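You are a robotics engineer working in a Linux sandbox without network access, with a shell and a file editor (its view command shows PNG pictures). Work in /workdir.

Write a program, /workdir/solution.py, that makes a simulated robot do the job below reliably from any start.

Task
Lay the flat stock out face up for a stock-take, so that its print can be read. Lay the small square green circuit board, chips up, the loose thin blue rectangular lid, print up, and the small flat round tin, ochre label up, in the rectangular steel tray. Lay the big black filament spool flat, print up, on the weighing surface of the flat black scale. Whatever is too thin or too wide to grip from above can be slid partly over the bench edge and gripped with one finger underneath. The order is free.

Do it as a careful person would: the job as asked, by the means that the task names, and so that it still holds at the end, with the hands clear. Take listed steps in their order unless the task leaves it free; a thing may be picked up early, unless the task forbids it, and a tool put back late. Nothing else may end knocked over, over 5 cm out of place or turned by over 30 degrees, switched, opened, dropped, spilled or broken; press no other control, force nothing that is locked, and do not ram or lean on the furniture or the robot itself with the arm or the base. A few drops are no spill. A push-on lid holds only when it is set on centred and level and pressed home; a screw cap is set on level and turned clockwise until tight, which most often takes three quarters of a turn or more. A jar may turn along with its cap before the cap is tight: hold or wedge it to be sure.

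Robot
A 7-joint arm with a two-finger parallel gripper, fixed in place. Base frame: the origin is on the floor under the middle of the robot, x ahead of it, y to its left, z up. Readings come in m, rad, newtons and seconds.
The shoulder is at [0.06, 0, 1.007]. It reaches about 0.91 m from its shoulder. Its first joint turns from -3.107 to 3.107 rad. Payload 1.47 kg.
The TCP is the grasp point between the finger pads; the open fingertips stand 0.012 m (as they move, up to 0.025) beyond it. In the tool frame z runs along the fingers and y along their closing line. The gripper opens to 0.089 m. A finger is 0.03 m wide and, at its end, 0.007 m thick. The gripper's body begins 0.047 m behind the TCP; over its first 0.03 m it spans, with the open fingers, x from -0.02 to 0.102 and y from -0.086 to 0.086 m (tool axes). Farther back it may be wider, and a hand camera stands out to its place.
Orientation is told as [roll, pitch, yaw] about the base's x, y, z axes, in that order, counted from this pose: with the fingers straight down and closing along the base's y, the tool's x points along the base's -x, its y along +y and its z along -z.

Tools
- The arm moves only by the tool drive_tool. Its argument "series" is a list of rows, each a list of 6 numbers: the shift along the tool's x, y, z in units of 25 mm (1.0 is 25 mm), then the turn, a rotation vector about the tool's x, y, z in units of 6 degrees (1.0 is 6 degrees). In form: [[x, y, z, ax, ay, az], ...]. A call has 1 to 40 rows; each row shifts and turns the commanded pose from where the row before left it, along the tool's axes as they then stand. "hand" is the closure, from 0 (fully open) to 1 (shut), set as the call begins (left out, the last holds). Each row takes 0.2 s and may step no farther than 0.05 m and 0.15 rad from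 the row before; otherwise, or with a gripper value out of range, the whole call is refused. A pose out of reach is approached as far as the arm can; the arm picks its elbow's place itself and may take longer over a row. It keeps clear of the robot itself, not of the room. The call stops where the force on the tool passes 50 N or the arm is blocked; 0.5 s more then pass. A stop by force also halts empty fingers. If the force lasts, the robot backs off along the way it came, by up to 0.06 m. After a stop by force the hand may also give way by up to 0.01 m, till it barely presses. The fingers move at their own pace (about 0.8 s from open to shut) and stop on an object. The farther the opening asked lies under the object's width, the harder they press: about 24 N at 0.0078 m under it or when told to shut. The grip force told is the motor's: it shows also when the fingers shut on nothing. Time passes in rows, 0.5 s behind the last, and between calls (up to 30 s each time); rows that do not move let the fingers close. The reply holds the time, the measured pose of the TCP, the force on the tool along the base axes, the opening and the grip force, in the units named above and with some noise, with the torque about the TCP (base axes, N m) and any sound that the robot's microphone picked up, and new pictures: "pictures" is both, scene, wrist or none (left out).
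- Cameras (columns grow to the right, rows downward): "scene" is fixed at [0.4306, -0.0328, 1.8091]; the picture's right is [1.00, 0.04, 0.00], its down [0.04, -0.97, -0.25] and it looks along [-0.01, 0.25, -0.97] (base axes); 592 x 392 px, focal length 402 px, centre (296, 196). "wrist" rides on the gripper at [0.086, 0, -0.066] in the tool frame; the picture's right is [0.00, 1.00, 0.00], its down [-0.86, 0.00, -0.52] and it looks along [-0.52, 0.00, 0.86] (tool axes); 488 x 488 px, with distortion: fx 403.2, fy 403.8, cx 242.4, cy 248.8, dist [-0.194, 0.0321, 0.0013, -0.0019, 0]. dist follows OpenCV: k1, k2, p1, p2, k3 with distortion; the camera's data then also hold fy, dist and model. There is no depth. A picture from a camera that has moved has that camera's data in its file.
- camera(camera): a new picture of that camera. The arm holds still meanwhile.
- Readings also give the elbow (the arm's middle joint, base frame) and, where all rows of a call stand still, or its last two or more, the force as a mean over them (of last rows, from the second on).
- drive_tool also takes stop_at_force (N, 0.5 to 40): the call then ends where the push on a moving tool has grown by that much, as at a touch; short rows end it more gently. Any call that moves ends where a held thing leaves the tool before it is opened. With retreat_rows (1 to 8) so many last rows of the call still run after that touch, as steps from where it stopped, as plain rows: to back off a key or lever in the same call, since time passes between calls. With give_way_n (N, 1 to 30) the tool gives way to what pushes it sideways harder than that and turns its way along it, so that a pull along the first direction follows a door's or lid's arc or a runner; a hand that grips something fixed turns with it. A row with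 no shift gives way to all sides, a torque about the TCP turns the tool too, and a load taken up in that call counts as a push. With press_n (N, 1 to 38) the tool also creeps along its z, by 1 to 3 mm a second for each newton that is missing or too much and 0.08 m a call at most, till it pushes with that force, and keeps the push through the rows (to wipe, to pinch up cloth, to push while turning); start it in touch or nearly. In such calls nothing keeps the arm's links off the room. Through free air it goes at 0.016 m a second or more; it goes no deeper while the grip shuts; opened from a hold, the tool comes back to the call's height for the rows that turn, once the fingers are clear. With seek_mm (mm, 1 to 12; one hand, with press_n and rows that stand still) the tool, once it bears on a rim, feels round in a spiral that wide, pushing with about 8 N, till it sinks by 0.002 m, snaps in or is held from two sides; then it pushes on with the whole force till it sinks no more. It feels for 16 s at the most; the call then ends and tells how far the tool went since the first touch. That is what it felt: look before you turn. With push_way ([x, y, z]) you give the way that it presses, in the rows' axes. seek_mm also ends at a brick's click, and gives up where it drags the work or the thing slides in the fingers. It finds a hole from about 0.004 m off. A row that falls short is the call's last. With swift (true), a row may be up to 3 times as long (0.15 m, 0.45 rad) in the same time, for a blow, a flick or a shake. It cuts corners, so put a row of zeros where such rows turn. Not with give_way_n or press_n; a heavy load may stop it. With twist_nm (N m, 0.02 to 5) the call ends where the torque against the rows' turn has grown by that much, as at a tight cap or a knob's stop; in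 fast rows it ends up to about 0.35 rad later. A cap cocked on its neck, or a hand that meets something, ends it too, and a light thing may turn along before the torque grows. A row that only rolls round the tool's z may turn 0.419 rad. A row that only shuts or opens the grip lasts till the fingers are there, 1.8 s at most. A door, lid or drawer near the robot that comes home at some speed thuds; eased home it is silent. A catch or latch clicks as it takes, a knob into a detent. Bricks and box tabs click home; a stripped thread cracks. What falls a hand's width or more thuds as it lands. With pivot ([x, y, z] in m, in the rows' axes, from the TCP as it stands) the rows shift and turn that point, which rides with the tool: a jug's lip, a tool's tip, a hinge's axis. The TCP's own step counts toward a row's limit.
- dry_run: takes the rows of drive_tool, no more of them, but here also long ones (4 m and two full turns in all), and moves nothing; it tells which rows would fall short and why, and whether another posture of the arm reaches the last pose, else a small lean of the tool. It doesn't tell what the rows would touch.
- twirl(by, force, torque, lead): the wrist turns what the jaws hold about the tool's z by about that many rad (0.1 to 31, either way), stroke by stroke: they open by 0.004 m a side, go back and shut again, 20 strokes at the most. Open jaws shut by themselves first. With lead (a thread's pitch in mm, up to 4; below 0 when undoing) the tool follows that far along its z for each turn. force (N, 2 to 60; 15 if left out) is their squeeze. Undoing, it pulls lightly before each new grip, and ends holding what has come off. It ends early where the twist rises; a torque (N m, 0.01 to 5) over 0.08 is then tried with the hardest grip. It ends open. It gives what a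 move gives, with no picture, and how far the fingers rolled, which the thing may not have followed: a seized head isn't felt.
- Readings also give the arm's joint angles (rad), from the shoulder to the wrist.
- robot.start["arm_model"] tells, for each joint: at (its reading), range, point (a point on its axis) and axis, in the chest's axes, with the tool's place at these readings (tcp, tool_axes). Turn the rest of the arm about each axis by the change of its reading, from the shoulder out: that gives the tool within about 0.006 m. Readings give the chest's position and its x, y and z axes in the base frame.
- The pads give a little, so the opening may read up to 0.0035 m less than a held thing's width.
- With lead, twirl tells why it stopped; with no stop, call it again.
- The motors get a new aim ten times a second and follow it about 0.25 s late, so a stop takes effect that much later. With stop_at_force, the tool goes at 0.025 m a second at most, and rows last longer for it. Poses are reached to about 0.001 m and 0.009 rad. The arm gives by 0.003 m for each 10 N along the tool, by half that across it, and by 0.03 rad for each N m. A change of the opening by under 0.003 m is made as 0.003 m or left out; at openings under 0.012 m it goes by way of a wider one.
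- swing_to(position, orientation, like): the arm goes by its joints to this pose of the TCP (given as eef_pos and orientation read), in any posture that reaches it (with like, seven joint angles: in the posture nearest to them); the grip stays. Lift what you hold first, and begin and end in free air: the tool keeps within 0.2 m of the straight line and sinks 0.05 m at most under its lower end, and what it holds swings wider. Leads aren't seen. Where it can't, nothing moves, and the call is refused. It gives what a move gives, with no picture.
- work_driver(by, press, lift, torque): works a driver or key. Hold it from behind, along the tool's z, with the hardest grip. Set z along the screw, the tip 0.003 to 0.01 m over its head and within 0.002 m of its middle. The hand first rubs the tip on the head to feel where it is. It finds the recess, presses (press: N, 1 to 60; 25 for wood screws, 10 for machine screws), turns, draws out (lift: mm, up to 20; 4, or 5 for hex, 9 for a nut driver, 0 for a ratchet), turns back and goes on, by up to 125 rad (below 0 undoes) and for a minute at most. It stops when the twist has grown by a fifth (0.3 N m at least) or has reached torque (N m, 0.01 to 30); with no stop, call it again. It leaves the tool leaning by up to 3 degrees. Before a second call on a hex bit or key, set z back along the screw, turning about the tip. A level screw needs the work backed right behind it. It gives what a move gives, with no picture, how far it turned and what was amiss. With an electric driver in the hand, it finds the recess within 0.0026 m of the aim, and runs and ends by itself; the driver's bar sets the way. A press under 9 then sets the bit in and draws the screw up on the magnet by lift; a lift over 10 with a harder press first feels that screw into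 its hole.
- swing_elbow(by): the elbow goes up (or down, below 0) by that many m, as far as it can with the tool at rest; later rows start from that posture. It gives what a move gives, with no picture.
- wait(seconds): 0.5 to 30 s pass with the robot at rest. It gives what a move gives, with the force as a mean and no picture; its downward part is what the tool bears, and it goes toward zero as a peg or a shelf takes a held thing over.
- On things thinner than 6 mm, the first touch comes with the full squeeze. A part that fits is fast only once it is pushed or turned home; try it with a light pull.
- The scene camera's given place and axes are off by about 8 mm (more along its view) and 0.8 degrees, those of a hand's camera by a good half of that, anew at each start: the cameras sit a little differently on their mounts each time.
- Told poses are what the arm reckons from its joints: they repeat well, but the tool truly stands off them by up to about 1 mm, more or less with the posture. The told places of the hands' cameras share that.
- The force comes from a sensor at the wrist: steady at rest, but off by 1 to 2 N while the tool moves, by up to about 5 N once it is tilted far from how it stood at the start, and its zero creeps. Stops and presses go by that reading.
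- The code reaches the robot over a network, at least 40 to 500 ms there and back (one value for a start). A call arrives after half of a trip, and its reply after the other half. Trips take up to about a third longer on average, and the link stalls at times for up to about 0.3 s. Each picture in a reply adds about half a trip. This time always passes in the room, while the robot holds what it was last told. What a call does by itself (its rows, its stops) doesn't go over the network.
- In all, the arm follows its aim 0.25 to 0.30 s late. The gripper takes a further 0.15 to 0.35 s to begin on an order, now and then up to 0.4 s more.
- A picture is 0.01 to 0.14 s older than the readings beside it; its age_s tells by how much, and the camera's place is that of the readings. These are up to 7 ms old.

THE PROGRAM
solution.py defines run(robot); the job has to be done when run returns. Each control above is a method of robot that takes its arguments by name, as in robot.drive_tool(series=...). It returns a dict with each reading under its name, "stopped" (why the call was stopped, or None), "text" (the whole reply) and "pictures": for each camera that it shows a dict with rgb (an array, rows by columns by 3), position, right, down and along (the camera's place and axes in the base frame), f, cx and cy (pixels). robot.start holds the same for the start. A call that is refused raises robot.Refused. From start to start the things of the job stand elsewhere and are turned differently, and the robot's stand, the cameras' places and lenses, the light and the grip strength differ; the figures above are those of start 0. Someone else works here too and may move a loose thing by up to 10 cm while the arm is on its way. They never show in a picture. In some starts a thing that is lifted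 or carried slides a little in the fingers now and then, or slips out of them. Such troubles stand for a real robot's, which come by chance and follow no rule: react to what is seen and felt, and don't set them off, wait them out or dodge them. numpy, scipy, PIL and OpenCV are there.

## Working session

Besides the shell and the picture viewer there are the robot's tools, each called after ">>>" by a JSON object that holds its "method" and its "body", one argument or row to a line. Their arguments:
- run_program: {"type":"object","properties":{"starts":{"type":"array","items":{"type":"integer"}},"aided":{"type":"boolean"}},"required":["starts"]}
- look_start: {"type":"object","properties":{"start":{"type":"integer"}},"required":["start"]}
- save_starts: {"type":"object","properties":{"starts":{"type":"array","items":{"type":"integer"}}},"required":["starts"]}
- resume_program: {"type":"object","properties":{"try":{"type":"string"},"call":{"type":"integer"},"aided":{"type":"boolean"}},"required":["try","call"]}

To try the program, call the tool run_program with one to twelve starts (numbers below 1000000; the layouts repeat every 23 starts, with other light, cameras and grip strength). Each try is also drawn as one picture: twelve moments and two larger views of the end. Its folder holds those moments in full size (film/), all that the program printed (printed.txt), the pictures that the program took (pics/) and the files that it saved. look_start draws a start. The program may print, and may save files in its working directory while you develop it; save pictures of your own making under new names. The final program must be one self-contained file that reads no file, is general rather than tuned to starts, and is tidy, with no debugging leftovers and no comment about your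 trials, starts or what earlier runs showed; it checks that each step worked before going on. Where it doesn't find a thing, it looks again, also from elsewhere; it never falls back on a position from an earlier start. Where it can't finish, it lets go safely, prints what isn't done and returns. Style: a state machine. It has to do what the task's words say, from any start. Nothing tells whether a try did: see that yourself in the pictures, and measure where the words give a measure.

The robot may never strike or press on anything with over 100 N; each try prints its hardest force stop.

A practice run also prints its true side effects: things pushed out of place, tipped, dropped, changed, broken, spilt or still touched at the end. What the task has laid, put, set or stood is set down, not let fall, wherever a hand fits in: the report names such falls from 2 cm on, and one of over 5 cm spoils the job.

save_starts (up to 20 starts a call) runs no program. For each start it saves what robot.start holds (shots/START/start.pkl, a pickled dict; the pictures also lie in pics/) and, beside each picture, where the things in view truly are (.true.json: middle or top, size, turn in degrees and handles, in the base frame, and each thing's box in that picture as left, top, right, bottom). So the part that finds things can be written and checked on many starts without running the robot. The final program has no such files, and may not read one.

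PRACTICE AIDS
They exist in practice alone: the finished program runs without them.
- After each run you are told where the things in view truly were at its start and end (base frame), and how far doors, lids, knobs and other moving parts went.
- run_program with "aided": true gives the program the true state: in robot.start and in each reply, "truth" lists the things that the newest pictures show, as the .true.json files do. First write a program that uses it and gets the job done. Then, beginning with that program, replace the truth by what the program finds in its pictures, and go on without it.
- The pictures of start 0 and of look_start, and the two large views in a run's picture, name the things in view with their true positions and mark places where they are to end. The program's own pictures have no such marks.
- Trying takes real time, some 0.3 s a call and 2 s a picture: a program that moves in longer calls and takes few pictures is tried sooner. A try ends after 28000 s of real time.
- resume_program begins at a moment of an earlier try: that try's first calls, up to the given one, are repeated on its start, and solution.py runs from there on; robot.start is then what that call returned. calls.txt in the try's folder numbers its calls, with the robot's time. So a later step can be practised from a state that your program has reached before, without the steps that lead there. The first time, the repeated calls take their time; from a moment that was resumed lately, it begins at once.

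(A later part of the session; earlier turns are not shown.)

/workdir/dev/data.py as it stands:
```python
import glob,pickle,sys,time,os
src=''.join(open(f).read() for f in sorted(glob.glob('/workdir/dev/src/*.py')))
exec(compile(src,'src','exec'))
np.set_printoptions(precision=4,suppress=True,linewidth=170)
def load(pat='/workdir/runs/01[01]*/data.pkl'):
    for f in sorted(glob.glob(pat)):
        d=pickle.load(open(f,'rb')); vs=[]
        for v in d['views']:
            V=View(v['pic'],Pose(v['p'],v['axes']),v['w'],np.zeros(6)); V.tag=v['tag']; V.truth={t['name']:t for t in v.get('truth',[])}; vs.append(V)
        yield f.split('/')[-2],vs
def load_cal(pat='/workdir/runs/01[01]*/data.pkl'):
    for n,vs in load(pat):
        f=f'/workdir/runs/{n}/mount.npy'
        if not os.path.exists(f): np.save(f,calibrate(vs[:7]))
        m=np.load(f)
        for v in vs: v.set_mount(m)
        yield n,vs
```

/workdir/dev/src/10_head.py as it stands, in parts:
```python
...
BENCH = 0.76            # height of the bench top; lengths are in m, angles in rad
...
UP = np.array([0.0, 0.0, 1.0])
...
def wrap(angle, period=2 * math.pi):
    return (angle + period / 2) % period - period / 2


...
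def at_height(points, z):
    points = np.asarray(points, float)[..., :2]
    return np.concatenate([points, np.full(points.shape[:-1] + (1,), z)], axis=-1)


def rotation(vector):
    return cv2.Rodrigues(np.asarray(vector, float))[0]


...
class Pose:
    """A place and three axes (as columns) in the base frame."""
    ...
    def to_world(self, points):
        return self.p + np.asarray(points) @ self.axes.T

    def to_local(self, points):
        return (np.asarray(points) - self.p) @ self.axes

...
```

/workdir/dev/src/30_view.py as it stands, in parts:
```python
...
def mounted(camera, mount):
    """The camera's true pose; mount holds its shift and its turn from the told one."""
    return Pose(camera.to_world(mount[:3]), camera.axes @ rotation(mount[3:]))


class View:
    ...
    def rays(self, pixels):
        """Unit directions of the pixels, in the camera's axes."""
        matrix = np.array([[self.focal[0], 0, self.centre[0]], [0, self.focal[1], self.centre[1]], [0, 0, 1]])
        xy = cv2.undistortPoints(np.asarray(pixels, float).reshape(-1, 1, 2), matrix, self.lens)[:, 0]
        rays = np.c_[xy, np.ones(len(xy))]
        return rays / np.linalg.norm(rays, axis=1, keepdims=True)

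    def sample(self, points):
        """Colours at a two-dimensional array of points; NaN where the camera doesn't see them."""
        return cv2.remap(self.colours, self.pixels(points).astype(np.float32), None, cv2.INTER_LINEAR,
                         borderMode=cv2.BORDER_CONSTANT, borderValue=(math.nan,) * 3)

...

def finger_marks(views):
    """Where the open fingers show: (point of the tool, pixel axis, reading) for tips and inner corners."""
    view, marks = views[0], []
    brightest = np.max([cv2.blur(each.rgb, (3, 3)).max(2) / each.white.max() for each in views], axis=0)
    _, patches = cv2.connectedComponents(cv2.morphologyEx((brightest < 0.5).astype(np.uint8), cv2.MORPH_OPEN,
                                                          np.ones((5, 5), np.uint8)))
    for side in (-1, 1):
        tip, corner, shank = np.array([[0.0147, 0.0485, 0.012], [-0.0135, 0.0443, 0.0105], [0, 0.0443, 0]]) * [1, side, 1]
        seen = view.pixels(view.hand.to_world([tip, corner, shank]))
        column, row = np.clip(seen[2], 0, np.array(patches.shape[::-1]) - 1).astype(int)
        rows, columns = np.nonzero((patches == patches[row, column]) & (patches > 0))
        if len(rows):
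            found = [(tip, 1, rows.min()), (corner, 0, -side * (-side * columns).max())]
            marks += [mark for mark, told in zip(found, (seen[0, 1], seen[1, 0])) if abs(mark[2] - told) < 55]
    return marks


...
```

```bash
cd /workdir/dev; python - <<'EOF'
import re
s=open('src/30_view.py').read()
i=s.index('def finger_marks')
s=s[:i]+'''def ray_gaps(mount, camera_a, rays_a, camera_b, rays_b):
    """By what angle each pair of rays misses meeting, and the height at which it comes nearest."""
    a, b = mounted(camera_a, mount), mounted(camera_b, mount)
    base, along_a, along_b = b.p - a.p, rays_a @ a.axes.T, rays_b @ b.axes.T
    across = np.cross(along_a, along_b)
    spread = np.linalg.norm(np.c_[np.cross(base, along_a), np.cross(base, along_b)], axis=1)
    depth = np.sum(np.cross(base, along_b) * across, axis=1) / (np.sum(across ** 2, axis=1) + 1e-9)
    return across @ base / spread, a.p[2] + depth * along_a[:, 2]


def calibrate(views):
    """The camera mounting at which the rays to features that show in two views meet."""
    sift, features, pairs = cv2.SIFT_create(contrastThreshold=0.02), [], []
    for view in views:
        keys, descriptors = sift.detectAndCompute(cv2.cvtColor(view.rgb, cv2.COLOR_RGB2GRAY), view.clear)
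        if len(keys) > 10:
            features.append((view.told, view.rays([key.pt for key in keys]), descriptors))
    for (camera_a, rays_a, a), (camera_b, rays_b, b) in itertools.combinations(features, 2):
        matches = np.array([(best.queryIdx, best.trainIdx) for best, second in cv2.BFMatcher().knnMatch(a, b, k=2)
                            if best.distance < 0.8 * second.distance])
        if len(matches) >= 6 and np.linalg.norm(camera_a.p - camera_b.p) > 0.03:
            rays_a, rays_b = rays_a[matches[:, 0]], rays_b[matches[:, 1]]
            gaps, heights = ray_gaps(np.zeros(6), camera_a, rays_a, camera_b, rays_b)
            likely = (np.abs(gaps) < 0.04) & (heights > BENCH - 0.08) & (heights < BENCH + 0.2)
            if likely.sum() >= 5:
                pairs.append((camera_a, rays_a[likely], camera_b, rays_b[likely]))

    def misfits(mount):
        return np.concatenate([400 * ray_gaps(mount, *pair)[0] / math.sqrt(1 + len(pair[1]) / 50) for pair in pairs]
                              + [mount / np.repeat([0.01, 0.02], 3)])

    mount = np.zeros(6)
    for tolerance in (3.0, 1.0, 0.3):
        mount = least_squares(misfits, mount, loss="cauchy", f_scale=tolerance, x_scale=0.01).x
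    return mount


'''
open('src/30_view.py','w').write(s)
EOF
cat > src/40_find.py <<'EOF'
# ---------------------------------------------------------------- finding things

def ramp(values, low, high):
    return np.clip((values - low) / (high - low), 0, 1)


def greenness(colours):
    red, green, blue = np.moveaxis(colours, -1, 0)
    return np.minimum(green - red, 0.2 + 2 * (green - blue)) / 0.2


def blueness(colours):
    return (colours[..., 2] - colours[..., 0]) / 0.7


def ochreness(colours):
    red, green, blue = np.moveaxis(colours, -1, 0)
    return np.minimum(green - blue, 0.2 + 2 * (red - green)) / 0.28


def blackness(colours):
    return (1 - colours.max(-1)) / 0.7


def greyness(colours):
    return 1 - ramp(np.abs(colours[..., 2] - 1.1 * colours[..., 0]), 0.05, 0.3)


@dataclass(frozen=True)
class Kind:
    """The outline that shows from above: a rectangle with round corners, or a circle."""
    name: str
    half: tuple         # half its length and width
    corner: float
    height: float       # of that outline, over what the thing lies on
    tint: object        # maps colours to about 1 on the thing and 0 on the bench
    hole: float = 0.0

    @property
    def period(self):
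        """The turn after which it looks the same; 0 for a round thing."""
        return 0 if self.corner == self.half[0] else math.pi / 2 if self.half[0] == self.half[1] else math.pi

    @property
    def coloured(self):
        return self.tint not in (blackness, greyness)


BOARD = Kind("board", (0.025, 0.025), 0.005, 0.005, greenness)
LID = Kind("lid", (0.03, 0.021), 0.001, 0.001, blueness)
TIN = Kind("tin", (0.018, 0.018), 0.018, 0.015, ochreness)
SPOOL = Kind("spool", (0.1, 0.1), 0.1, 0.06, blackness, hole=0.026)
TRAY = Kind("tray", (0.1, 0.065), 0.008, 0.014, greyness)
SCALE = Kind("scale", (0.11, 0.085), 0.018, 0.016, blackness)


@dataclass(frozen=True)
class Thing:
    kind: Kind
    centre: np.ndarray      # of its outline
    yaw: float              # of its long side

    @property
    def frame(self):
        return Pose(self.centre, rotation(UP * self.yaw))

    def distance(self, points):
        """How far the points lie outside the outline, seen from above."""
        beyond = np.abs(self.frame.to_local(points)[..., :2]) - self.kind.half + self.kind.corner
        return np.linalg.norm(np.maximum(beyond, 0), axis=-1) + np.minimum(beyond.max(-1), 0) - self.kind.corner

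    def outline(self, count=120):
        """Points evenly spread along the outline and round the hole, with their outward normals."""
        kind = self.kind
        angles = np.concatenate([np.linspace(0, math.pi / 2, 16) + i * math.pi / 2 for i in (0, 1, 2, 3, 4)])[:65]
        signs = np.repeat([[1, 1], [-1, 1], [-1, -1], [1, -1], [1, 1]], 16, axis=0)[:65]
        corners = signs * (np.array(kind.half) - kind.corner) + kind.corner * np.c_[np.cos(angles), np.sin(angles)]
        lengths = np.r_[0, np.cumsum(np.linalg.norm(np.diff(corners, axis=0), axis=1))]
        x, y, angles = (np.interp(np.linspace(0, lengths[-1], count, endpoint=False), lengths, values)
                        for values in (*corners.T, angles))
        normals = np.c_[np.cos(angles), np.sin(angles), 0 * angles]
        points = np.c_[x, y, 0 * x]
        if kind.hole:
            points, normals = np.r_[points, normals[::3] * kind.hole], np.r_[normals, -normals[::3]]
        return self.frame.to_world(points), normals @ self.frame.axes.T


def grid(centre, radius, cell):
    steps = np.arange(-round(radius / cell), round(radius / cell) + 1) * cell
    return centre + np.stack([*np.meshgrid(steps, steps), np.zeros((len(steps),) * 2)], axis=-1)


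def best_views(views, points, read):
    """What read(colours) gives at the points, each from the view that sees it from nearest."""
    merged, nearest = None, np.full(points.shape[:-1], np.inf)
    for view in views:
        values = read(view.sample(points))
        distance = np.where(np.isnan(values).any(-1), np.inf, np.linalg.norm(points - view.camera.p, axis=-1))
        merged = values if merged is None else np.where((distance < nearest)[..., None], values, merged)
        nearest = np.minimum(nearest, distance)
    return merged


def likely_places(kind, views, centre, radius):
    """Where tint and edges match the kind best, within the radius."""
    cell = 0.002 if kind.coloured else 0.004
    span = math.hypot(*kind.half) + 0.012
    points = grid(centre, radius + span, cell)

    def read(colours):
        tint = kind.tint(colours)
        shade = cv2.GaussianBlur(tint if kind.coloured else np.log(colours.mean(-1) + 0.05), (3, 3), 0.6)
        down, right = np.gradient(shade)
        scale = 1 / (down ** 2 + right ** 2 + 0.05 ** 2)
        return np.dstack([ramp(tint, 0.3, 0.7), (right ** 2 - down ** 2) * scale, 2 * right * down * scale])

    channels = cv2.split(np.nan_to_num(best_views(views, points, read)).astype(np.float32))
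    patch, best, best_yaw = grid(np.zeros(3), span, cell), np.zeros(points.shape[:2]), np.zeros(points.shape[:2])
    for yaw in np.arange(0, max(kind.period, 0.01), 1.5 * cell / span):
        distance = Thing(kind, np.zeros(3), yaw).distance(patch)
        if kind.hole:
            distance = np.maximum(distance, kind.hole - np.linalg.norm(patch, axis=-1))
        down, right = np.gradient(distance / cell)
        inside, around, rim = distance < -cell, (distance > cell) & (distance < 0.01), np.abs(distance) < cell
        tint = inside / inside.sum() - kind.coloured * around / around.sum()
        kernels = (tint, (right ** 2 - down ** 2) * rim / rim.sum(), 2 * right * down * rim / rim.sum())
        filled, *edged = (cv2.filter2D(channel, -1, kernel.astype(np.float32), borderType=cv2.BORDER_CONSTANT)
                          for channel, kernel in zip(channels, kernels))
        score = np.maximum(filled, 0) * np.maximum(sum(edged), 0)
        best_yaw[score > best] = yaw
        best = np.maximum(best, score)
    best[np.linalg.norm(points - centre, axis=-1) > radius] = 0
    for _ in range(4):
        index = np.unravel_index(np.argmax(best), best.shape)
        if best[index] < 0.15:
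            return
        yield Thing(kind, points[index], float(best_yaw[index]))
        best[np.linalg.norm(points - points[index], axis=-1) < 0.02] = 0


def edge_offsets(view, points, normals, window, tint, signed):
    """How far along each normal the tint falls (or, unsigned, changes) most; NaN where it is hidden.

    Also whether there is an edge at all."""
    step = view.grain(points.mean(0)) / 2
    offsets = np.arange(-math.ceil(window / step) - 2, math.ceil(window / step) + 3) * step
    profile = tint(view.sample(points[:, None] + offsets[:, None] * normals[:, None]))
    fall = profile[:, :-4] - profile[:, 4:]
    fall = fall if signed else np.abs(fall)
    offsets, seen = offsets[2:-2], ~np.isnan(fall).any(1)
    fall = np.nan_to_num(fall)
    peak = offsets[np.argmax(fall * np.exp(-0.5 * (offsets / window) ** 2), axis=1)]
    weights = np.maximum(fall - 0.6 * fall.max(1, keepdims=True), 0) * (np.abs(offsets - peak[:, None]) < 3.5 * step)
    found = (weights @ offsets + 1e-9 * peak) / (weights.sum(1) + 1e-9)
    return np.where(seen, found, np.nan), fall.max(1)


def fit_outline(thing, view):
    """The thing moved onto the edges in the view, and the shares of its outline seen and matched."""
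    kind, grain = thing.kind, view.grain(thing.centre)
    tint = kind.tint if kind.coloured else lambda colours: -np.log(colours.mean(-1) + 0.05)
    growth = 0.0
    for window in (4, 3, 2.5):
        points, normals = thing.outline()
        offsets, contrast = edge_offsets(view, points, normals, max(window * grain, 0.001 * window), tint,
                                         signed=kind is not SPOOL)
        seen = ~np.isnan(offsets)
        usable = seen & (contrast > 0.12)
        if usable.sum() < 20:
            return thing, 0.0, 0.0
        arms = np.cross(points - thing.centre, normals)[:, 2] * 20
        effects = np.c_[normals[:, :2], arms, np.ones(len(arms))][usable]
        change = least_squares(lambda x: np.r_[effects @ x - offsets[usable], x * [0.05, 0.05, 0.05, 1]],
                               np.zeros(4), loss="cauchy", f_scale=grain / 2, x_scale=0.001).x
        thing, growth = Thing(kind, thing.centre + np.r_[change[:2], 0], thing.yaw + 20 * change[2]), change[3]
    matched = np.abs(effects @ change - offsets[usable]) < max(grain, 0.0008)
    thing.__dict__['growth']=growth
    return thing, seen.mean(), matched.sum() / seen.sum() * (abs(growth) < 0.0015 + grain)


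EOF
cat > t7.py <<'EOF'
from data import *
N={'power board':BOARD,'steel charging tray':TRAY,'screw box lid':LID,'flux tin':TIN,'black filament spool':SPOOL,'kitchen scale':SCALE}
for n,vs in load_cal():
    T={}
    for v in vs: T.update(v.truth)
    print(n,np.load(f'/workdir/runs/{n}/mount.npy')*1000)
    for k,kind in N.items():
        t=T[k]; c=np.array(t['centre']); t0=time.time(); out=[]
        for th in likely_places(kind,vs[:4],np.array([0.06,0,BENCH+kind.height]),0.92):
            f=max((fit_outline(th,v) for v in vs[:4]),key=lambda f:f[1]*f[2])
            out.append('%4.0f %.2f %.2f'%(1000*np.linalg.norm((f[0].centre-c)[:2]),f[1],f[2]))
        s='  %-6s %.1fs '%(kind.name,time.time()-t0)+' | '.join(out)
        for v in vs[7:]:
            if v.tag.startswith(k):
                th=next(likely_places(kind,[v],at_height(c,BENCH+kind.height),0.12),None)
                if th is None: s+=' CLOSE none'; continue
                th,a,b=fit_outline(th,v)
                s=s.ljust(84)+' CLOSE %s yaw %.1f seen %.2f m %.2f g %.1f'%(np.round(1000*(th.centre-c)[:2],1),math.degrees(wrap(th.yaw-math.radians(t['yaw']),math.pi/2)) if kind.period else 0,a,b,1000*th.growth)
        print(s)
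EOF
rm ../runs/*/mount.npy; python t7.py
```

```text
010_start13 [-0.6323  1.024   3.9875 -2.9221  5.4623  5.9066]
  board  3.2s    3 1.00 0.94 |  499 0.00 0.00 |  546 0.00 0.00 |  548 0.00 0.00      CLOSE [0.7 1.8] yaw 0.0 seen 1.00 m 1.00 g -0.2
  tray   2.3s    4 0.97 0.64 |   10 1.00 0.00 |   22 1.00 0.48 |  815 0.84 0.49      CLOSE [0.8 1.5] yaw 0.4 seen 1.00 m 0.78 g -2.1
  lid    5.8s    2 1.00 1.00                                                         CLOSE [-0.   1.4] yaw 0.1 seen 1.00 m 1.00 g -0.4
  tin    0.8s    2 1.00 1.00 |  210 0.00 0.00 |  360 0.00 0.00                       CLOSE [-0.3  2. ] yaw 0.0 seen 1.00 m 1.00 g -0.5
  spool  0.5s    2 1.00 0.74 |   16 1.00 0.20 |   16 0.71 0.39 |  243 0.96 0.16      CLOSE [-0.4  1. ] yaw 0.0 seen 1.00 m 0.93 g -0.9
  scale  3.7s    2 0.91 1.00 |   22 0.87 0.55 |  309 0.93 0.46 |  286 1.00 0.62      CLOSE [-0.9  1.8] yaw 0.1 seen 1.00 m 0.96 g -1.1
010_start17 [ 1.8797  1.794  -1.613   0.157   1.3265 -5.8712]
  board  3.6s    1 1.00 0.98 |  540 1.00 0.53 |  428 1.00 0.50 |  462 1.00 0.25      CLOSE [-0.3 -1.3] yaw -0.1 seen 1.00 m 1.00 g -0.1
  tray   2.5s    0 1.00 0.82 |   12 1.00 0.74 |  828 1.00 0.53 |  823 1.00 0.41      CLOSE [-1.7  9. ] yaw -0.1 seen 1.00 m 0.62 g -1.7
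  lid    5.6s    1 1.00 1.00                                                         CLOSE [-0.2 -1.6] yaw 0.1 seen 1.00 m 1.00 g -0.3
  tin    0.7s    1 1.00 1.00 |  494 1.00 0.53 |  254 0.00 0.00 |  316 0.00 0.00      CLOSE [ 0.  -1.1] yaw 0.0 seen 1.00 m 1.00 g -0.4
  spool  0.4s    2 1.00 0.86 |   21 1.00 0.12 |  196 1.00 0.19 |  196 1.00 0.18      CLOSE [ 0.1 -1.8] yaw 0.0 seen 1.00 m 0.99 g -0.6
  scale  2.9s    2 1.00 0.99 |   24 1.00 0.52 |   26 1.00 0.41 |   15 1.00 0.49      CLOSE [-1.  -1.4] yaw 0.1 seen 1.00 m 0.94 g -0.8
011_start0 [-0.6588 -1.4048  6.3283 -2.5246  1.6235 -3.1938]
  board  3.2s    2 1.00 0.97 |  540 0.84 0.62 |  471 0.56 0.37 |  431 1.00 0.51      CLOSE [ 1.8 -0.3] yaw 0.0 seen 1.00 m 1.00 g -0.1
  tray   2.3s    1 1.00 0.82 |  698 1.00 0.47 |  690 1.00 0.39 |  693 0.68 0.27      CLOSE [ 1.6 -0.3] yaw 0.0 seen 1.00 m 0.88 g -2.0
  lid    5.5s    2 1.00 1.00                                                         CLOSE [1.9 0.3] yaw 0.0 seen 1.00 m 0.99 g -0.3
  tin    0.7s    2 1.00 1.00 |  127 0.00 0.00 |  644 0.00 0.00 |  516 0.00 0.00      CLOSE [ 1.6 -0.2] yaw 0.0 seen 1.00 m 1.00 g -0.5
  spool  0.4s    3 1.00 0.62 |  234 0.88 0.20 |  488 1.00 0.38 |  207 0.94 0.16      CLOSE [0.5 0.6] yaw 0.0 seen 1.00 m 0.77 g -0.6
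  scale  2.8s    1 1.00 0.90 |  299 0.94 0.57 |   22 1.00 0.44 |  264 1.00 0.45      CLOSE [0.1 1.3] yaw -0.0 seen 1.00 m 0.92 g -1.1
011_start14 [ 0.8522  7.8509 -2.4475  4.4013  3.5664 -0.9465]
  board  3.1s    1 1.00 0.97 |  486 0.87 0.55 |  413 0.71 0.32 |  368 0.00 0.00      CLOSE [ 0.2 -1.8] yaw 0.2 seen 1.00 m 1.00 g -0.1
  tray   2.0s    3 1.00 0.55 |  795 1.00 0.30 |  798 0.94 0.48 |   16 1.00 0.47      CLOSE [-3.4  9.1] yaw 0.3 seen 1.00 m 0.62 g -1.6
  lid    4.6s    1 1.00 1.00                                                         CLOSE [ 0.1 -1. ] yaw -0.1 seen 1.00 m 0.99 g -0.2
  tin    0.6s    1 1.00 1.00 |  517 0.00 0.00 |  398 0.00 0.00 |  216 0.00 0.00      CLOSE [-0.6 -1.1] yaw 0.0 seen 1.00 m 1.00 g -0.4
  spool  0.3s    1 1.00 0.91 |   13 1.00 0.12 |  248 0.66 0.18 |  243 0.79 0.16      CLOSE [-0.2 -1.1] yaw 0.0 seen 1.00 m 0.96 g -0.3
  scale  2.4s    1 0.93 1.00 |   24 0.93 0.49 |  299 0.96 0.59 |   36 1.00 0.37      CLOSE [-0.5 -0.2] yaw -0.1 seen 1.00 m 0.99 g -0.7
011_start16 [-3.3072 -0.9589  1.2687  1.2243  0.5309 -2.8441]
  board  2.8s    1 1.00 0.97 |  541 1.00 0.61 |  434 1.00 0.24 |  466 1.00 0.26      CLOSE [-0.2 -1. ] yaw -0.0 seen 1.00 m 1.00 g -0.3
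  tray   2.0s    3 0.83 0.85 |  776 1.00 0.23 |  775 1.00 0.45 |  568 1.00 0.62      CLOSE [ 0.3 -1.8] yaw 0.1 seen 1.00 m 0.92 g -2.2
  lid    4.9s    2 1.00 1.00                                                         CLOSE [-0.5 -1.3] yaw 0.1 seen 1.00 m 1.00 g -0.4
  tin    0.6s    1 1.00 1.00 |  343 1.00 0.57 |  391 1.00 0.53 |  388 0.00 0.00      CLOSE [-0.6 -1. ] yaw 0.0 seen 1.00 m 1.00 g -0.6
  spool  0.3s    1 0.90 0.67 |   12 0.88 0.21 |    1 0.89 0.68 |   15 0.75 0.16      CLOSE [-0.  -1.3] yaw 0.0 seen 1.00 m 0.78 g -1.1
  scale  2.3s    2 1.00 1.00 |   24 1.00 0.53 |  540 1.00 0.77 |    2 1.00 0.68      CLOSE [-0.1 -1.7] yaw 0.1 seen 1.00 m 0.97 g -1.2
011_start2 [2.0234 2.0417 6.9993 2.1377 5.6216 6.4657]
  board  2.6s    1 1.00 0.93 |  493 1.00 0.29 |  518 1.00 0.51 |  154 1.00 0.68      CLOSE [-0.6  0.4] yaw 0.2 seen 1.00 m 0.99 g -0.3
  tray   1.8s    5 1.00 0.60 |    1 1.00 0.60 |  699 1.00 0.57 |  661 1.00 0.48      CLOSE [-0.8  0.5] yaw 0.0 seen 1.00 m 0.84 g -2.1
  lid    4.6s    2 1.00 1.00                                                         CLOSE [-0.6  0.3] yaw 0.1 seen 1.00 m 1.00 g -0.4
  tin    0.6s    1 1.00 1.00 |  287 1.00 0.57 |  185 1.00 0.57 |  253 0.00 0.00      CLOSE [-0.5  0.6] yaw 0.0 seen 1.00 m 1.00 g -0.5
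  spool  0.3s    2 0.86 0.69 |    9 0.79 0.31 |   32 0.78 0.16 |  277 1.00 0.15      CLOSE [-1.2  0.5] yaw 0.0 seen 1.00 m 0.86 g -0.9
  scale  2.3s    1 1.00 1.00 |   24 1.00 0.53 |   15 1.00 0.35 |   16 1.00 0.50      CLOSE [-1.   0.6] yaw 0.1 seen 1.00 m 0.96 g -1.1
011_start20 [ 5.9887  1.6237 12.9909 -3.0089 -1.3773 -1.3239]
  board  2.5s    1 1.00 0.97 |  602 1.00 0.48 |  412 1.00 0.52 |  452 1.00 0.52      CLOSE [ 0.4 -0.8] yaw 0.2 seen 1.00 m 1.00 g -0.2
  tray   1.7s    0 1.00 0.75 |  775 1.00 0.32 |    8 1.00 0.52 |  776 0.79 0.51      CLOSE [0.1 0.6] yaw 0.2 seen 1.00 m 0.50 g -0.8
  lid    4.5s    1 1.00 1.00                                                         CLOSE [ 0.1 -1.4] yaw 0.0 seen 1.00 m 1.00 g -0.3
  tin    0.6s    0 1.00 1.00 |  308 0.78 0.00 |  539 0.00 0.00 |  653 0.00 0.00      CLOSE [-0.  -0.6] yaw 0.0 seen 1.00 m 1.00 g -0.5
  spool  0.3s    1 0.88 0.67 |   14 0.85 0.30 |   19 0.96 0.18 |  515 1.00 0.31      CLOSE [-0.2 -1.1] yaw 0.0 seen 1.00 m 0.84 g -0.9
  scale  2.3s    1 0.95 0.96 |   24 0.93 0.51 |  337 1.00 0.54 |  538 1.00 0.67      CLOSE [-0.8 -0.7] yaw -0.0 seen 1.00 m 0.96 g -1.0
011_start5 [ -3.9004  -4.6048   3.7454   0.2873   7.4248 -12.4408]
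  board  2.5s    4 1.00 0.99 |  796 0.98 0.58 |  654 1.00 0.52 |  692 0.61 0.81      CLOSE [0.4 0.4] yaw 0.4 seen 1.00 m 1.00 g -0.5
  tray   1.8s    3 1.00 0.68 |   24 0.70 0.80 |  865 1.00 0.45 |  864 1.00 0.25      CLOSE [-4.7  8.2] yaw 0.1 seen 1.00 m 0.57 g -2.3
  lid    4.4s    2 1.00 1.00                                                         CLOSE [1.5 0.9] yaw -0.1 seen 1.00 m 0.99 g -0.6
  tin    0.5s    1 1.00 1.00 |  266 0.00 0.00 |  552 0.00 0.00 |  660 1.00 0.55      CLOSE [1.1 0.5] yaw 0.0 seen 1.00 m 1.00 g -0.8
  spool  0.3s    6 0.92 0.60 |   38 0.66 0.14 |  326 0.78 0.17 |  325 0.89 0.16      CLOSE [-0.3  2.1] yaw 0.0 seen 1.00 m 0.75 g -1.9
  scale  2.3s    4 1.00 0.95 |  300 0.99 0.53 |   24 1.00 0.53 |   27 1.00 0.35      CLOSE [-0.8  2.8] yaw -0.1 seen 1.00 m 1.00 g -1.8
011_start8 [-0.5645 -2.7475  2.6948  2.6098 -3.9565 -3.3447]
  board  2.6s    2 1.00 0.95 |  445 0.00 0.00 |  403 1.00 0.51 |  408 0.00 0.00      CLOSE [1.1 1.3] yaw -0.4 seen 1.00 m 1.00 g -0.3
  tray   1.9s    8 1.00 0.78 |    9 1.00 0.79 |  771 1.00 0.45 |  771 0.87 0.40      CLOSE [1.2 2.4] yaw -0.1 seen 1.00 m 0.89 g -2.0
  lid    4.8s    2 1.00 1.00                                                         CLOSE [1.1 1.4] yaw -0.0 seen 1.00 m 1.00 g -0.4
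  tin    0.6s    2 1.00 1.00 |  243 0.00 0.00 |  451 0.00 0.00                       CLOSE [0.6 2. ] yaw 0.0 seen 1.00 m 1.00 g -0.6
  spool  0.4s    3 1.00 0.57 |   19 1.00 0.12 |  257 0.90 0.16 |  262 0.97 0.14      CLOSE [0.5 1.5] yaw 0.0 seen 1.00 m 0.77 g -0.9
  scale  2.5s    2 1.00 1.00 |   21 1.00 0.53 |   12 1.00 0.37 |  263 0.97 0.63      CLOSE [0.2 2.1] yaw 0.0 seen 1.00 m 0.98 g -1.1
```

```bash
cd /workdir/dev; cat > t8.py <<'EOF'
from data import *
ims=[]
for n,vs in load_cal():
    T={}
    for v in vs: T.update(v.truth)
    for v in vs[7:]:
        if v.tag.startswith('steel'):
            t=T[v.tag]; th=Thing(TRAY,at_height(t['centre'],0.774),math.radians(t['yaw']))
            g=grid(np.zeros(3),0.12,0.0005)[70:-70]
            im=np.nan_to_num(v.sample(th.frame.to_world(g)))*150
            im=np.clip(im,0,255).astype(np.uint8)
            for p in th.frame.to_local(th.outline(60)[0]): cv2.circle(im,(int(p[0]/0.0005+240),int(p[1]/0.0005+170)),1,(255,0,0),-1)
            ims.append(im[...,::-1])
cv2.imwrite('m1.png',np.vstack([np.hstack(ims[i:i+3]) for i in (0,3,6)]))
EOF
python t8.py
```

```text
(no output)
```

View /workdir/dev/m1.png

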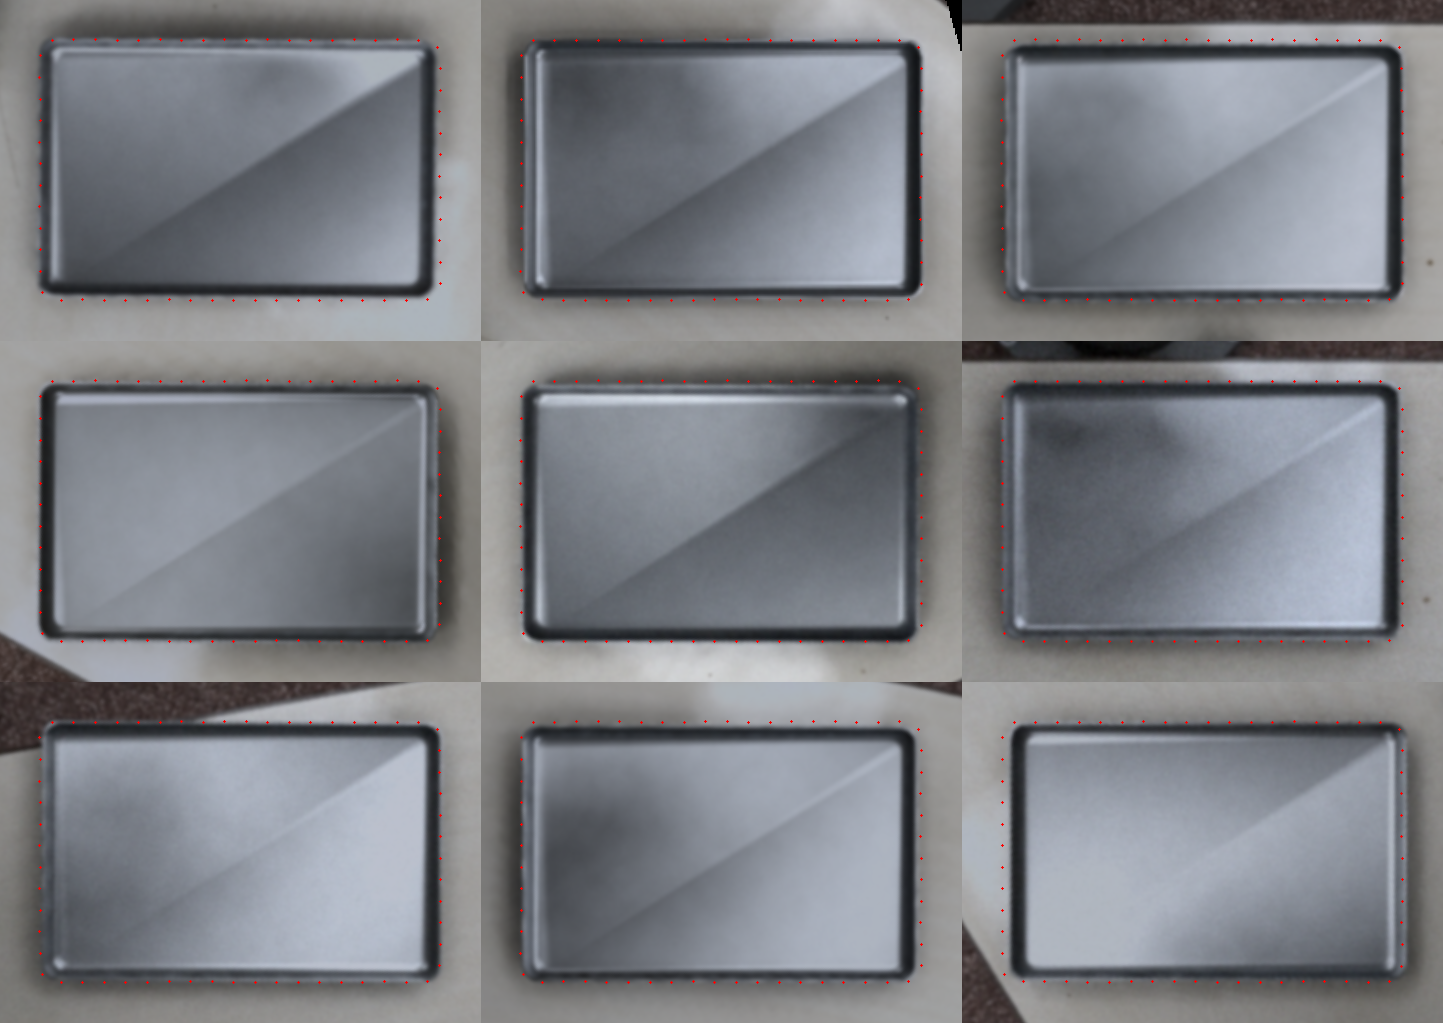

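```bash
cd /workdir/dev; python - <<'EOF'
s=open('src/40_find.py').read()
s=s.replace('''def greyness(colours):
    return 1 - ramp(np.abs(colours[..., 2] - 1.1 * colours[..., 0]), 0.05, 0.3)
''','''def steeliness(colours):
    """Steel mirrors the room in a colder grey than the bench."""
    cold = colours[..., 2] / (colours[..., 0] + 0.01)
    return np.minimum.reduce([(cold - 0.99) / 0.1, (1.45 - cold) / 0.15, (colours[..., 2] - 0.25) / 0.15])
''').replace('greyness','steeliness').replace('(0.1, 0.065), 0.008','(0.098, 0.063), 0.007').replace('(0.11, 0.085), 0.018, 0.016','(0.109, 0.084), 0.018, 0.016')
s=s.replace("yield Thing(kind, points[index], float(best_yaw[index]))","yield Thing(kind, points[index], float(best_yaw[index])), float(best[index])")
s=s.replace('''    for window in (4, 3, 2.5):
        points, normals = thing.outline()
        offsets, contrast = edge_offsets(view, points, normals, max(window * grain, 0.001 * window), tint,
                                         signed=kind is not SPOOL)''','''    for window in (4, 3, 2.5) if kind.coloured else (12, 6, 4, 2.5):
        points, normals = thing.outline()
        offsets, contrast = edge_offsets(view, points, normals, window * max(grain, 0.001), tint,
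                                         signed=kind is not SPOOL)''')
open('src/40_find.py','w').write(s)
s=open('t7.py').read()
s=s.replace("for th in likely","for th,sc in likely").replace("'%4.0f %.2f %.2f'%(1000*np.linalg.norm((f[0].centre-c)[:2]),","'%3.0f %.2f %.1f %.2f'%(1000*np.linalg.norm((f[0].centre-c)[:2]),sc,").replace("th,a,b=fit_outline(th,v)","sc=th[1]; th,a,b=fit_outline(th[0],v)").replace("g %.1f'%","g %.1f sc %.2f'%").replace("th.growth)","th.growth,sc)")
s=s.replace("s='  %-6s %.1fs '%(kind.name,time.time()-t0)+' | '.join(out)","s='%-5s '%(kind.name)+' | '.join(out[:3])").replace("ljust(84)","ljust(68)").replace("        print(s)","        L.append(s)").replace("    print(n,np","    #print(n,np").replace("for n,vs in load_cal","L=[]\nfor n,vs in load_cal")
s+="\nprint('\\n'.join(sorted(L,key=lambda s:s[:5])))\n"
open('t7.py','w').write(s)
EOF
python t7.py
```

```text
board   3 0.82 1.0 0.94 | 499 0.24 0.0 0.00 | 546 0.23 0.0 0.00      CLOSE [0.7 1.8] yaw 0.0 seen 1.00 m 1.00 g -0.2 sc 0.73
board   1 0.80 1.0 0.98 | 540 0.50 1.0 0.53 | 428 0.23 1.0 0.50      CLOSE [-0.3 -1.3] yaw -0.1 seen 1.00 m 1.00 g -0.1 sc 0.75
board   2 0.81 1.0 0.97 | 540 0.47 0.8 0.62 | 471 0.24 0.6 0.37      CLOSE [ 1.8 -0.3] yaw 0.0 seen 1.00 m 1.00 g -0.1 sc 0.76
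board   1 0.81 1.0 0.97 | 486 0.48 0.9 0.55 | 413 0.24 0.7 0.32      CLOSE [ 0.2 -1.8] yaw 0.2 seen 1.00 m 1.00 g -0.1 sc 0.75
board   1 0.80 1.0 0.97 | 541 0.54 1.0 0.61 | 434 0.24 1.0 0.24      CLOSE [-0.2 -1. ] yaw -0.0 seen 1.00 m 1.00 g -0.3 sc 0.77
board   1 0.81 1.0 0.93 | 493 0.30 1.0 0.29 | 518 0.24 1.0 0.51      CLOSE [-0.6  0.4] yaw 0.2 seen 1.00 m 0.99 g -0.3 sc 0.76
board   1 0.66 1.0 0.97 | 602 0.58 1.0 0.48 | 412 0.23 1.0 0.52      CLOSE [ 0.4 -0.8] yaw 0.2 seen 1.00 m 1.00 g -0.2 sc 0.73
board   4 0.79 1.0 0.99 | 796 0.57 1.0 0.58 | 654 0.23 1.0 0.52      CLOSE [0.4 0.4] yaw 0.4 seen 1.00 m 1.00 g -0.5 sc 0.75
board   2 0.77 1.0 0.95 | 445 0.24 0.0 0.00 | 403 0.23 1.0 0.51      CLOSE [1.1 1.3] yaw -0.4 seen 1.00 m 1.00 g -0.3 sc 0.72
lid     2 0.91 1.0 1.00                                              CLOSE [-0.   1.4] yaw 0.1 seen 1.00 m 1.00 g -0.4 sc 0.94
lid     1 0.93 1.0 1.00                                              CLOSE [-0.2 -1.6] yaw 0.1 seen 1.00 m 1.00 g -0.3 sc 0.94
lid     2 0.92 1.0 1.00                                              CLOSE [1.9 0.3] yaw 0.0 seen 1.00 m 0.99 g -0.3 sc 0.94
lid     1 0.92 1.0 1.00                                              CLOSE [ 0.1 -1. ] yaw -0.1 seen 1.00 m 0.99 g -0.2 sc 0.93
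lid     2 0.91 1.0 1.00                                              CLOSE [-0.5 -1.3] yaw 0.1 seen 1.00 m 1.00 g -0.4 sc 0.93
lid     2 0.89 1.0 1.00                                              CLOSE [-0.6  0.3] yaw 0.1 seen 1.00 m 1.00 g -0.4 sc 0.93
lid     1 0.91 1.0 1.00                                              CLOSE [ 0.1 -1.4] yaw 0.0 seen 1.00 m 1.00 g -0.3 sc 0.94
lid     2 0.92 1.0 1.00                                              CLOSE [1.5 0.9] yaw -0.1 seen 1.00 m 0.99 g -0.6 sc 0.92
lid     2 0.92 1.0 1.00                                              CLOSE [1.1 1.4] yaw -0.0 seen 1.00 m 1.00 g -0.4 sc 0.92
scale   2 0.90 0.9 1.00 |  22 0.55 0.9 0.55 | 306 0.50 0.9 0.50      CLOSE [-1.   1.8] yaw 0.1 seen 1.00 m 1.00 g -0.1 sc 0.91
scale   2 0.92 1.0 1.00 |  24 0.59 1.0 0.53 |  26 0.54 1.0 0.39      CLOSE [-1.  -1.4] yaw 0.1 seen 1.00 m 0.96 g 0.2 sc 0.92
scale   1 0.82 1.0 0.89 | 299 0.55 0.9 0.57 |  22 0.52 1.0 0.43      CLOSE [0.1 1.3] yaw -0.1 seen 1.00 m 0.95 g -0.1 sc 0.90
scale   1 0.85 0.9 1.00 |  24 0.55 0.9 0.49 | 299 0.51 1.0 0.59      CLOSE [-0.5 -0.2] yaw -0.1 seen 1.00 m 1.00 g 0.3 sc 0.92
scale   2 0.92 1.0 1.00 |  24 0.60 1.0 0.53 | 540 0.52 1.0 0.76      CLOSE [-0.1 -1.7] yaw 0.1 seen 1.00 m 1.00 g -0.2 sc 0.92
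scale   1 0.93 1.0 1.00 |  24 0.61 1.0 0.53 |   2 0.53 0.5 1.00      CLOSE [-1.   0.6] yaw 0.1 seen 1.00 m 1.00 g -0.1 sc 0.93
scale   1 0.79 0.9 0.99 | 538 0.52 1.0 0.68 |  24 0.52 0.9 0.51      CLOSE [-0.8 -0.7] yaw -0.0 seen 1.00 m 1.00 g -0.0 sc 0.92
scale   4 0.85 1.0 0.95 | 300 0.55 1.0 0.55 |  24 0.53 1.0 0.53      CLOSE [-0.8  2.8] yaw -0.1 seen 1.00 m 0.98 g -0.8 sc 0.92
scale   2 0.88 1.0 1.00 |  21 0.56 1.0 0.53 |  40 0.49 1.0 0.38      CLOSE [0.2 2.1] yaw 0.0 seen 1.00 m 1.00 g -0.1 sc 0.91
spool   2 0.77 1.0 0.74 |   2 0.41 1.0 0.74 |   2 0.34 1.0 0.74      CLOSE [-0.4  1. ] yaw 0.0 seen 1.00 m 0.93 g -0.9 sc 0.88
spool   2 0.86 1.0 0.86 |   2 0.33 1.0 0.86 | 197 0.33 1.0 0.21      CLOSE [ 0.1 -1.8] yaw 0.0 seen 1.00 m 1.00 g -0.6 sc 0.80
spool   3 0.70 1.0 0.62 | 230 0.32 0.9 0.21 | 488 0.32 1.0 0.36      CLOSE [0.5 0.6] yaw 0.0 seen 1.00 m 0.77 g -0.6 sc 0.63
spool   1 0.86 1.0 0.91 |   1 0.36 1.0 0.91 | 229 0.34 0.8 0.22      CLOSE [-0.2 -1.1] yaw 0.0 seen 1.00 m 0.96 g -0.3 sc 0.89
spool   1 0.81 0.9 0.67 |   1 0.40 0.9 0.67 |   1 0.35 0.9 0.68      CLOSE [-0.  -1.3] yaw 0.0 seen 1.00 m 0.78 g -1.1 sc 0.91
spool   2 0.68 0.9 0.69 |   2 0.37 0.8 0.69 |  36 0.35 0.7 0.20      CLOSE [-1.2  0.5] yaw 0.0 seen 1.00 m 0.86 g -0.9 sc 0.80
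spool   1 0.76 0.9 0.67 |   1 0.39 0.9 0.67 |   1 0.38 0.9 0.67      CLOSE [-0.2 -1.1] yaw 0.0 seen 1.00 m 0.84 g -0.9 sc 0.88
spool   6 0.72 0.9 0.60 |  32 0.41 0.7 0.22 | 320 0.35 1.0 0.10      CLOSE [-0.3  2.1] yaw 0.0 seen 1.00 m 0.75 g -1.9 sc 0.89
spool   3 0.69 1.0 0.57 |   3 0.37 1.0 0.57 | 249 0.35 0.9 0.16      CLOSE [0.5 1.6] yaw 0.0 seen 1.00 m 0.75 g -0.9 sc 0.74
tin     2 0.96 1.0 1.00 | 210 0.26 0.0 0.00 | 360 0.24 0.0 0.00      CLOSE [-0.3  2. ] yaw 0.0 seen 1.00 m 1.00 g -0.5 sc 0.96
tin     1 0.97 1.0 1.00 | 494 0.28 1.0 0.53 | 254 0.18 0.0 0.00      CLOSE [ 0.  -1.1] yaw 0.0 seen 1.00 m 1.00 g -0.4 sc 0.95
tin     2 0.95 1.0 1.00 | 127 0.23 0.0 0.00 | 644 0.19 0.0 0.00      CLOSE [ 1.6 -0.2] yaw 0.0 seen 1.00 m 1.00 g -0.5 sc 0.95
tin     1 0.96 1.0 1.00 | 517 0.23 0.0 0.00 | 398 0.22 0.0 0.00      CLOSE [-0.6 -1.1] yaw 0.0 seen 1.00 m 1.00 g -0.4 sc 0.92
tin     1 0.96 1.0 1.00 | 343 0.32 1.0 0.57 | 391 0.26 1.0 0.53      CLOSE [-0.6 -1. ] yaw 0.0 seen 1.00 m 1.00 g -0.6 sc 0.91
tin     1 0.95 1.0 1.00 | 287 0.27 1.0 0.57 | 185 0.27 1.0 0.57      CLOSE [-0.5  0.6] yaw 0.0 seen 1.00 m 1.00 g -0.5 sc 0.95
tin     0 0.96 1.0 1.00 | 308 0.25 0.8 0.00 | 539 0.21 0.0 0.00      CLOSE [-0.  -0.6] yaw 0.0 seen 1.00 m 1.00 g -0.5 sc 0.94
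tin     1 0.94 1.0 1.00 | 266 0.22 0.0 0.00 | 552 0.20 0.0 0.00      CLOSE [1.1 0.5] yaw 0.0 seen 1.00 m 1.00 g -0.8 sc 0.90
tin     2 0.95 1.0 1.00 | 243 0.23 0.0 0.00 | 451 0.21 0.0 0.00      CLOSE [0.6 2. ] yaw 0.0 seen 1.00 m 1.00 g -0.6 sc 0.94
tray    3 0.78 1.0 0.78 |  15 0.49 1.0 0.61 |  10 0.45 1.0 0.78      CLOSE [0.8 1.5] yaw 0.4 seen 1.00 m 0.81 g -0.1 sc 0.86
tray    0 0.83 1.0 0.82 |  12 0.58 1.0 0.73 |  10 0.42 1.0 0.62      CLOSE [-1.7  8.8] yaw -0.1 seen 1.00 m 0.68 g 0.3 sc 0.76
tray    1 0.85 1.0 0.81 |   1 0.51 1.0 0.81 |   9 0.41 1.0 0.75      CLOSE [ 1.6 -0.3] yaw 0.1 seen 1.00 m 0.86 g 0.0 sc 0.78
tray    2 0.68 1.0 0.56 |   4 0.46 1.0 0.53 |   2 0.42 1.0 0.56      CLOSE [-3.  8.] yaw 0.3 seen 1.00 m 0.71 g 0.4 sc 0.74
tray    3 0.79 0.8 0.85 |   9 0.44 0.8 0.00 |   3 0.42 0.8 0.85      CLOSE [ 0.3 -1.7] yaw 0.1 seen 1.00 m 0.95 g -0.2 sc 0.75
tray    4 0.84 1.0 0.57 |   4 0.55 1.0 0.57 |   4 0.44 1.0 0.57      CLOSE [-0.7  0.2] yaw 0.1 seen 1.00 m 0.89 g -0.2 sc 0.79
tray    0 0.75 1.0 0.74 |   0 0.50 1.0 0.74 |   0 0.38 1.0 0.75      CLOSE [ 0.5 -1.2] yaw 0.2 seen 1.00 m 0.88 g -0.1 sc 0.77
tray    3 0.77 1.0 0.70 |  17 0.54 0.7 0.87 |   3 0.38 1.0 0.71      CLOSE [-0.3  1.5] yaw 0.1 seen 1.00 m 0.79 g -0.4 sc 0.81
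tray    3 0.80 1.0 0.72 |   3 0.50 1.0 0.72 |  10 0.42 1.0 0.67      CLOSE [1.2 2.4] yaw -0.0 seen 1.00 m 0.80 g -0.0 sc 0.73
```

```bash
cd /workdir/dev; cat > t8.py <<'EOF'
from data import *
ims=[]
for n,vs in load_cal():
    T={}
    for v in vs: T.update(v.truth)
    for v in vs[7:]:
        if v.tag.startswith('black'):
            t=T[v.tag]; th=Thing(SPOOL,at_height(t['centre'],0.82),0); th=fit_outline(th,v)[0]
            g=grid(np.zeros(3),0.11,0.0006)
            im=np.nan_to_num(v.sample(th.frame.to_world(g)))**0.6*200
            im=np.clip(im,0,255).astype(np.uint8)
            for p in th.frame.to_local(th.outline(36)[0]): cv2.circle(im,(round(p[0]/0.0006+183),round(p[1]/0.0006+183)),1,(255,0,0),-1)
            ims.append(im[...,::-1])
cv2.imwrite('m1.png',np.vstack([np.hstack(ims[i:i+4]) for i in (0,4)]))
EOF
python t8.py
```

```text
(no output)
```

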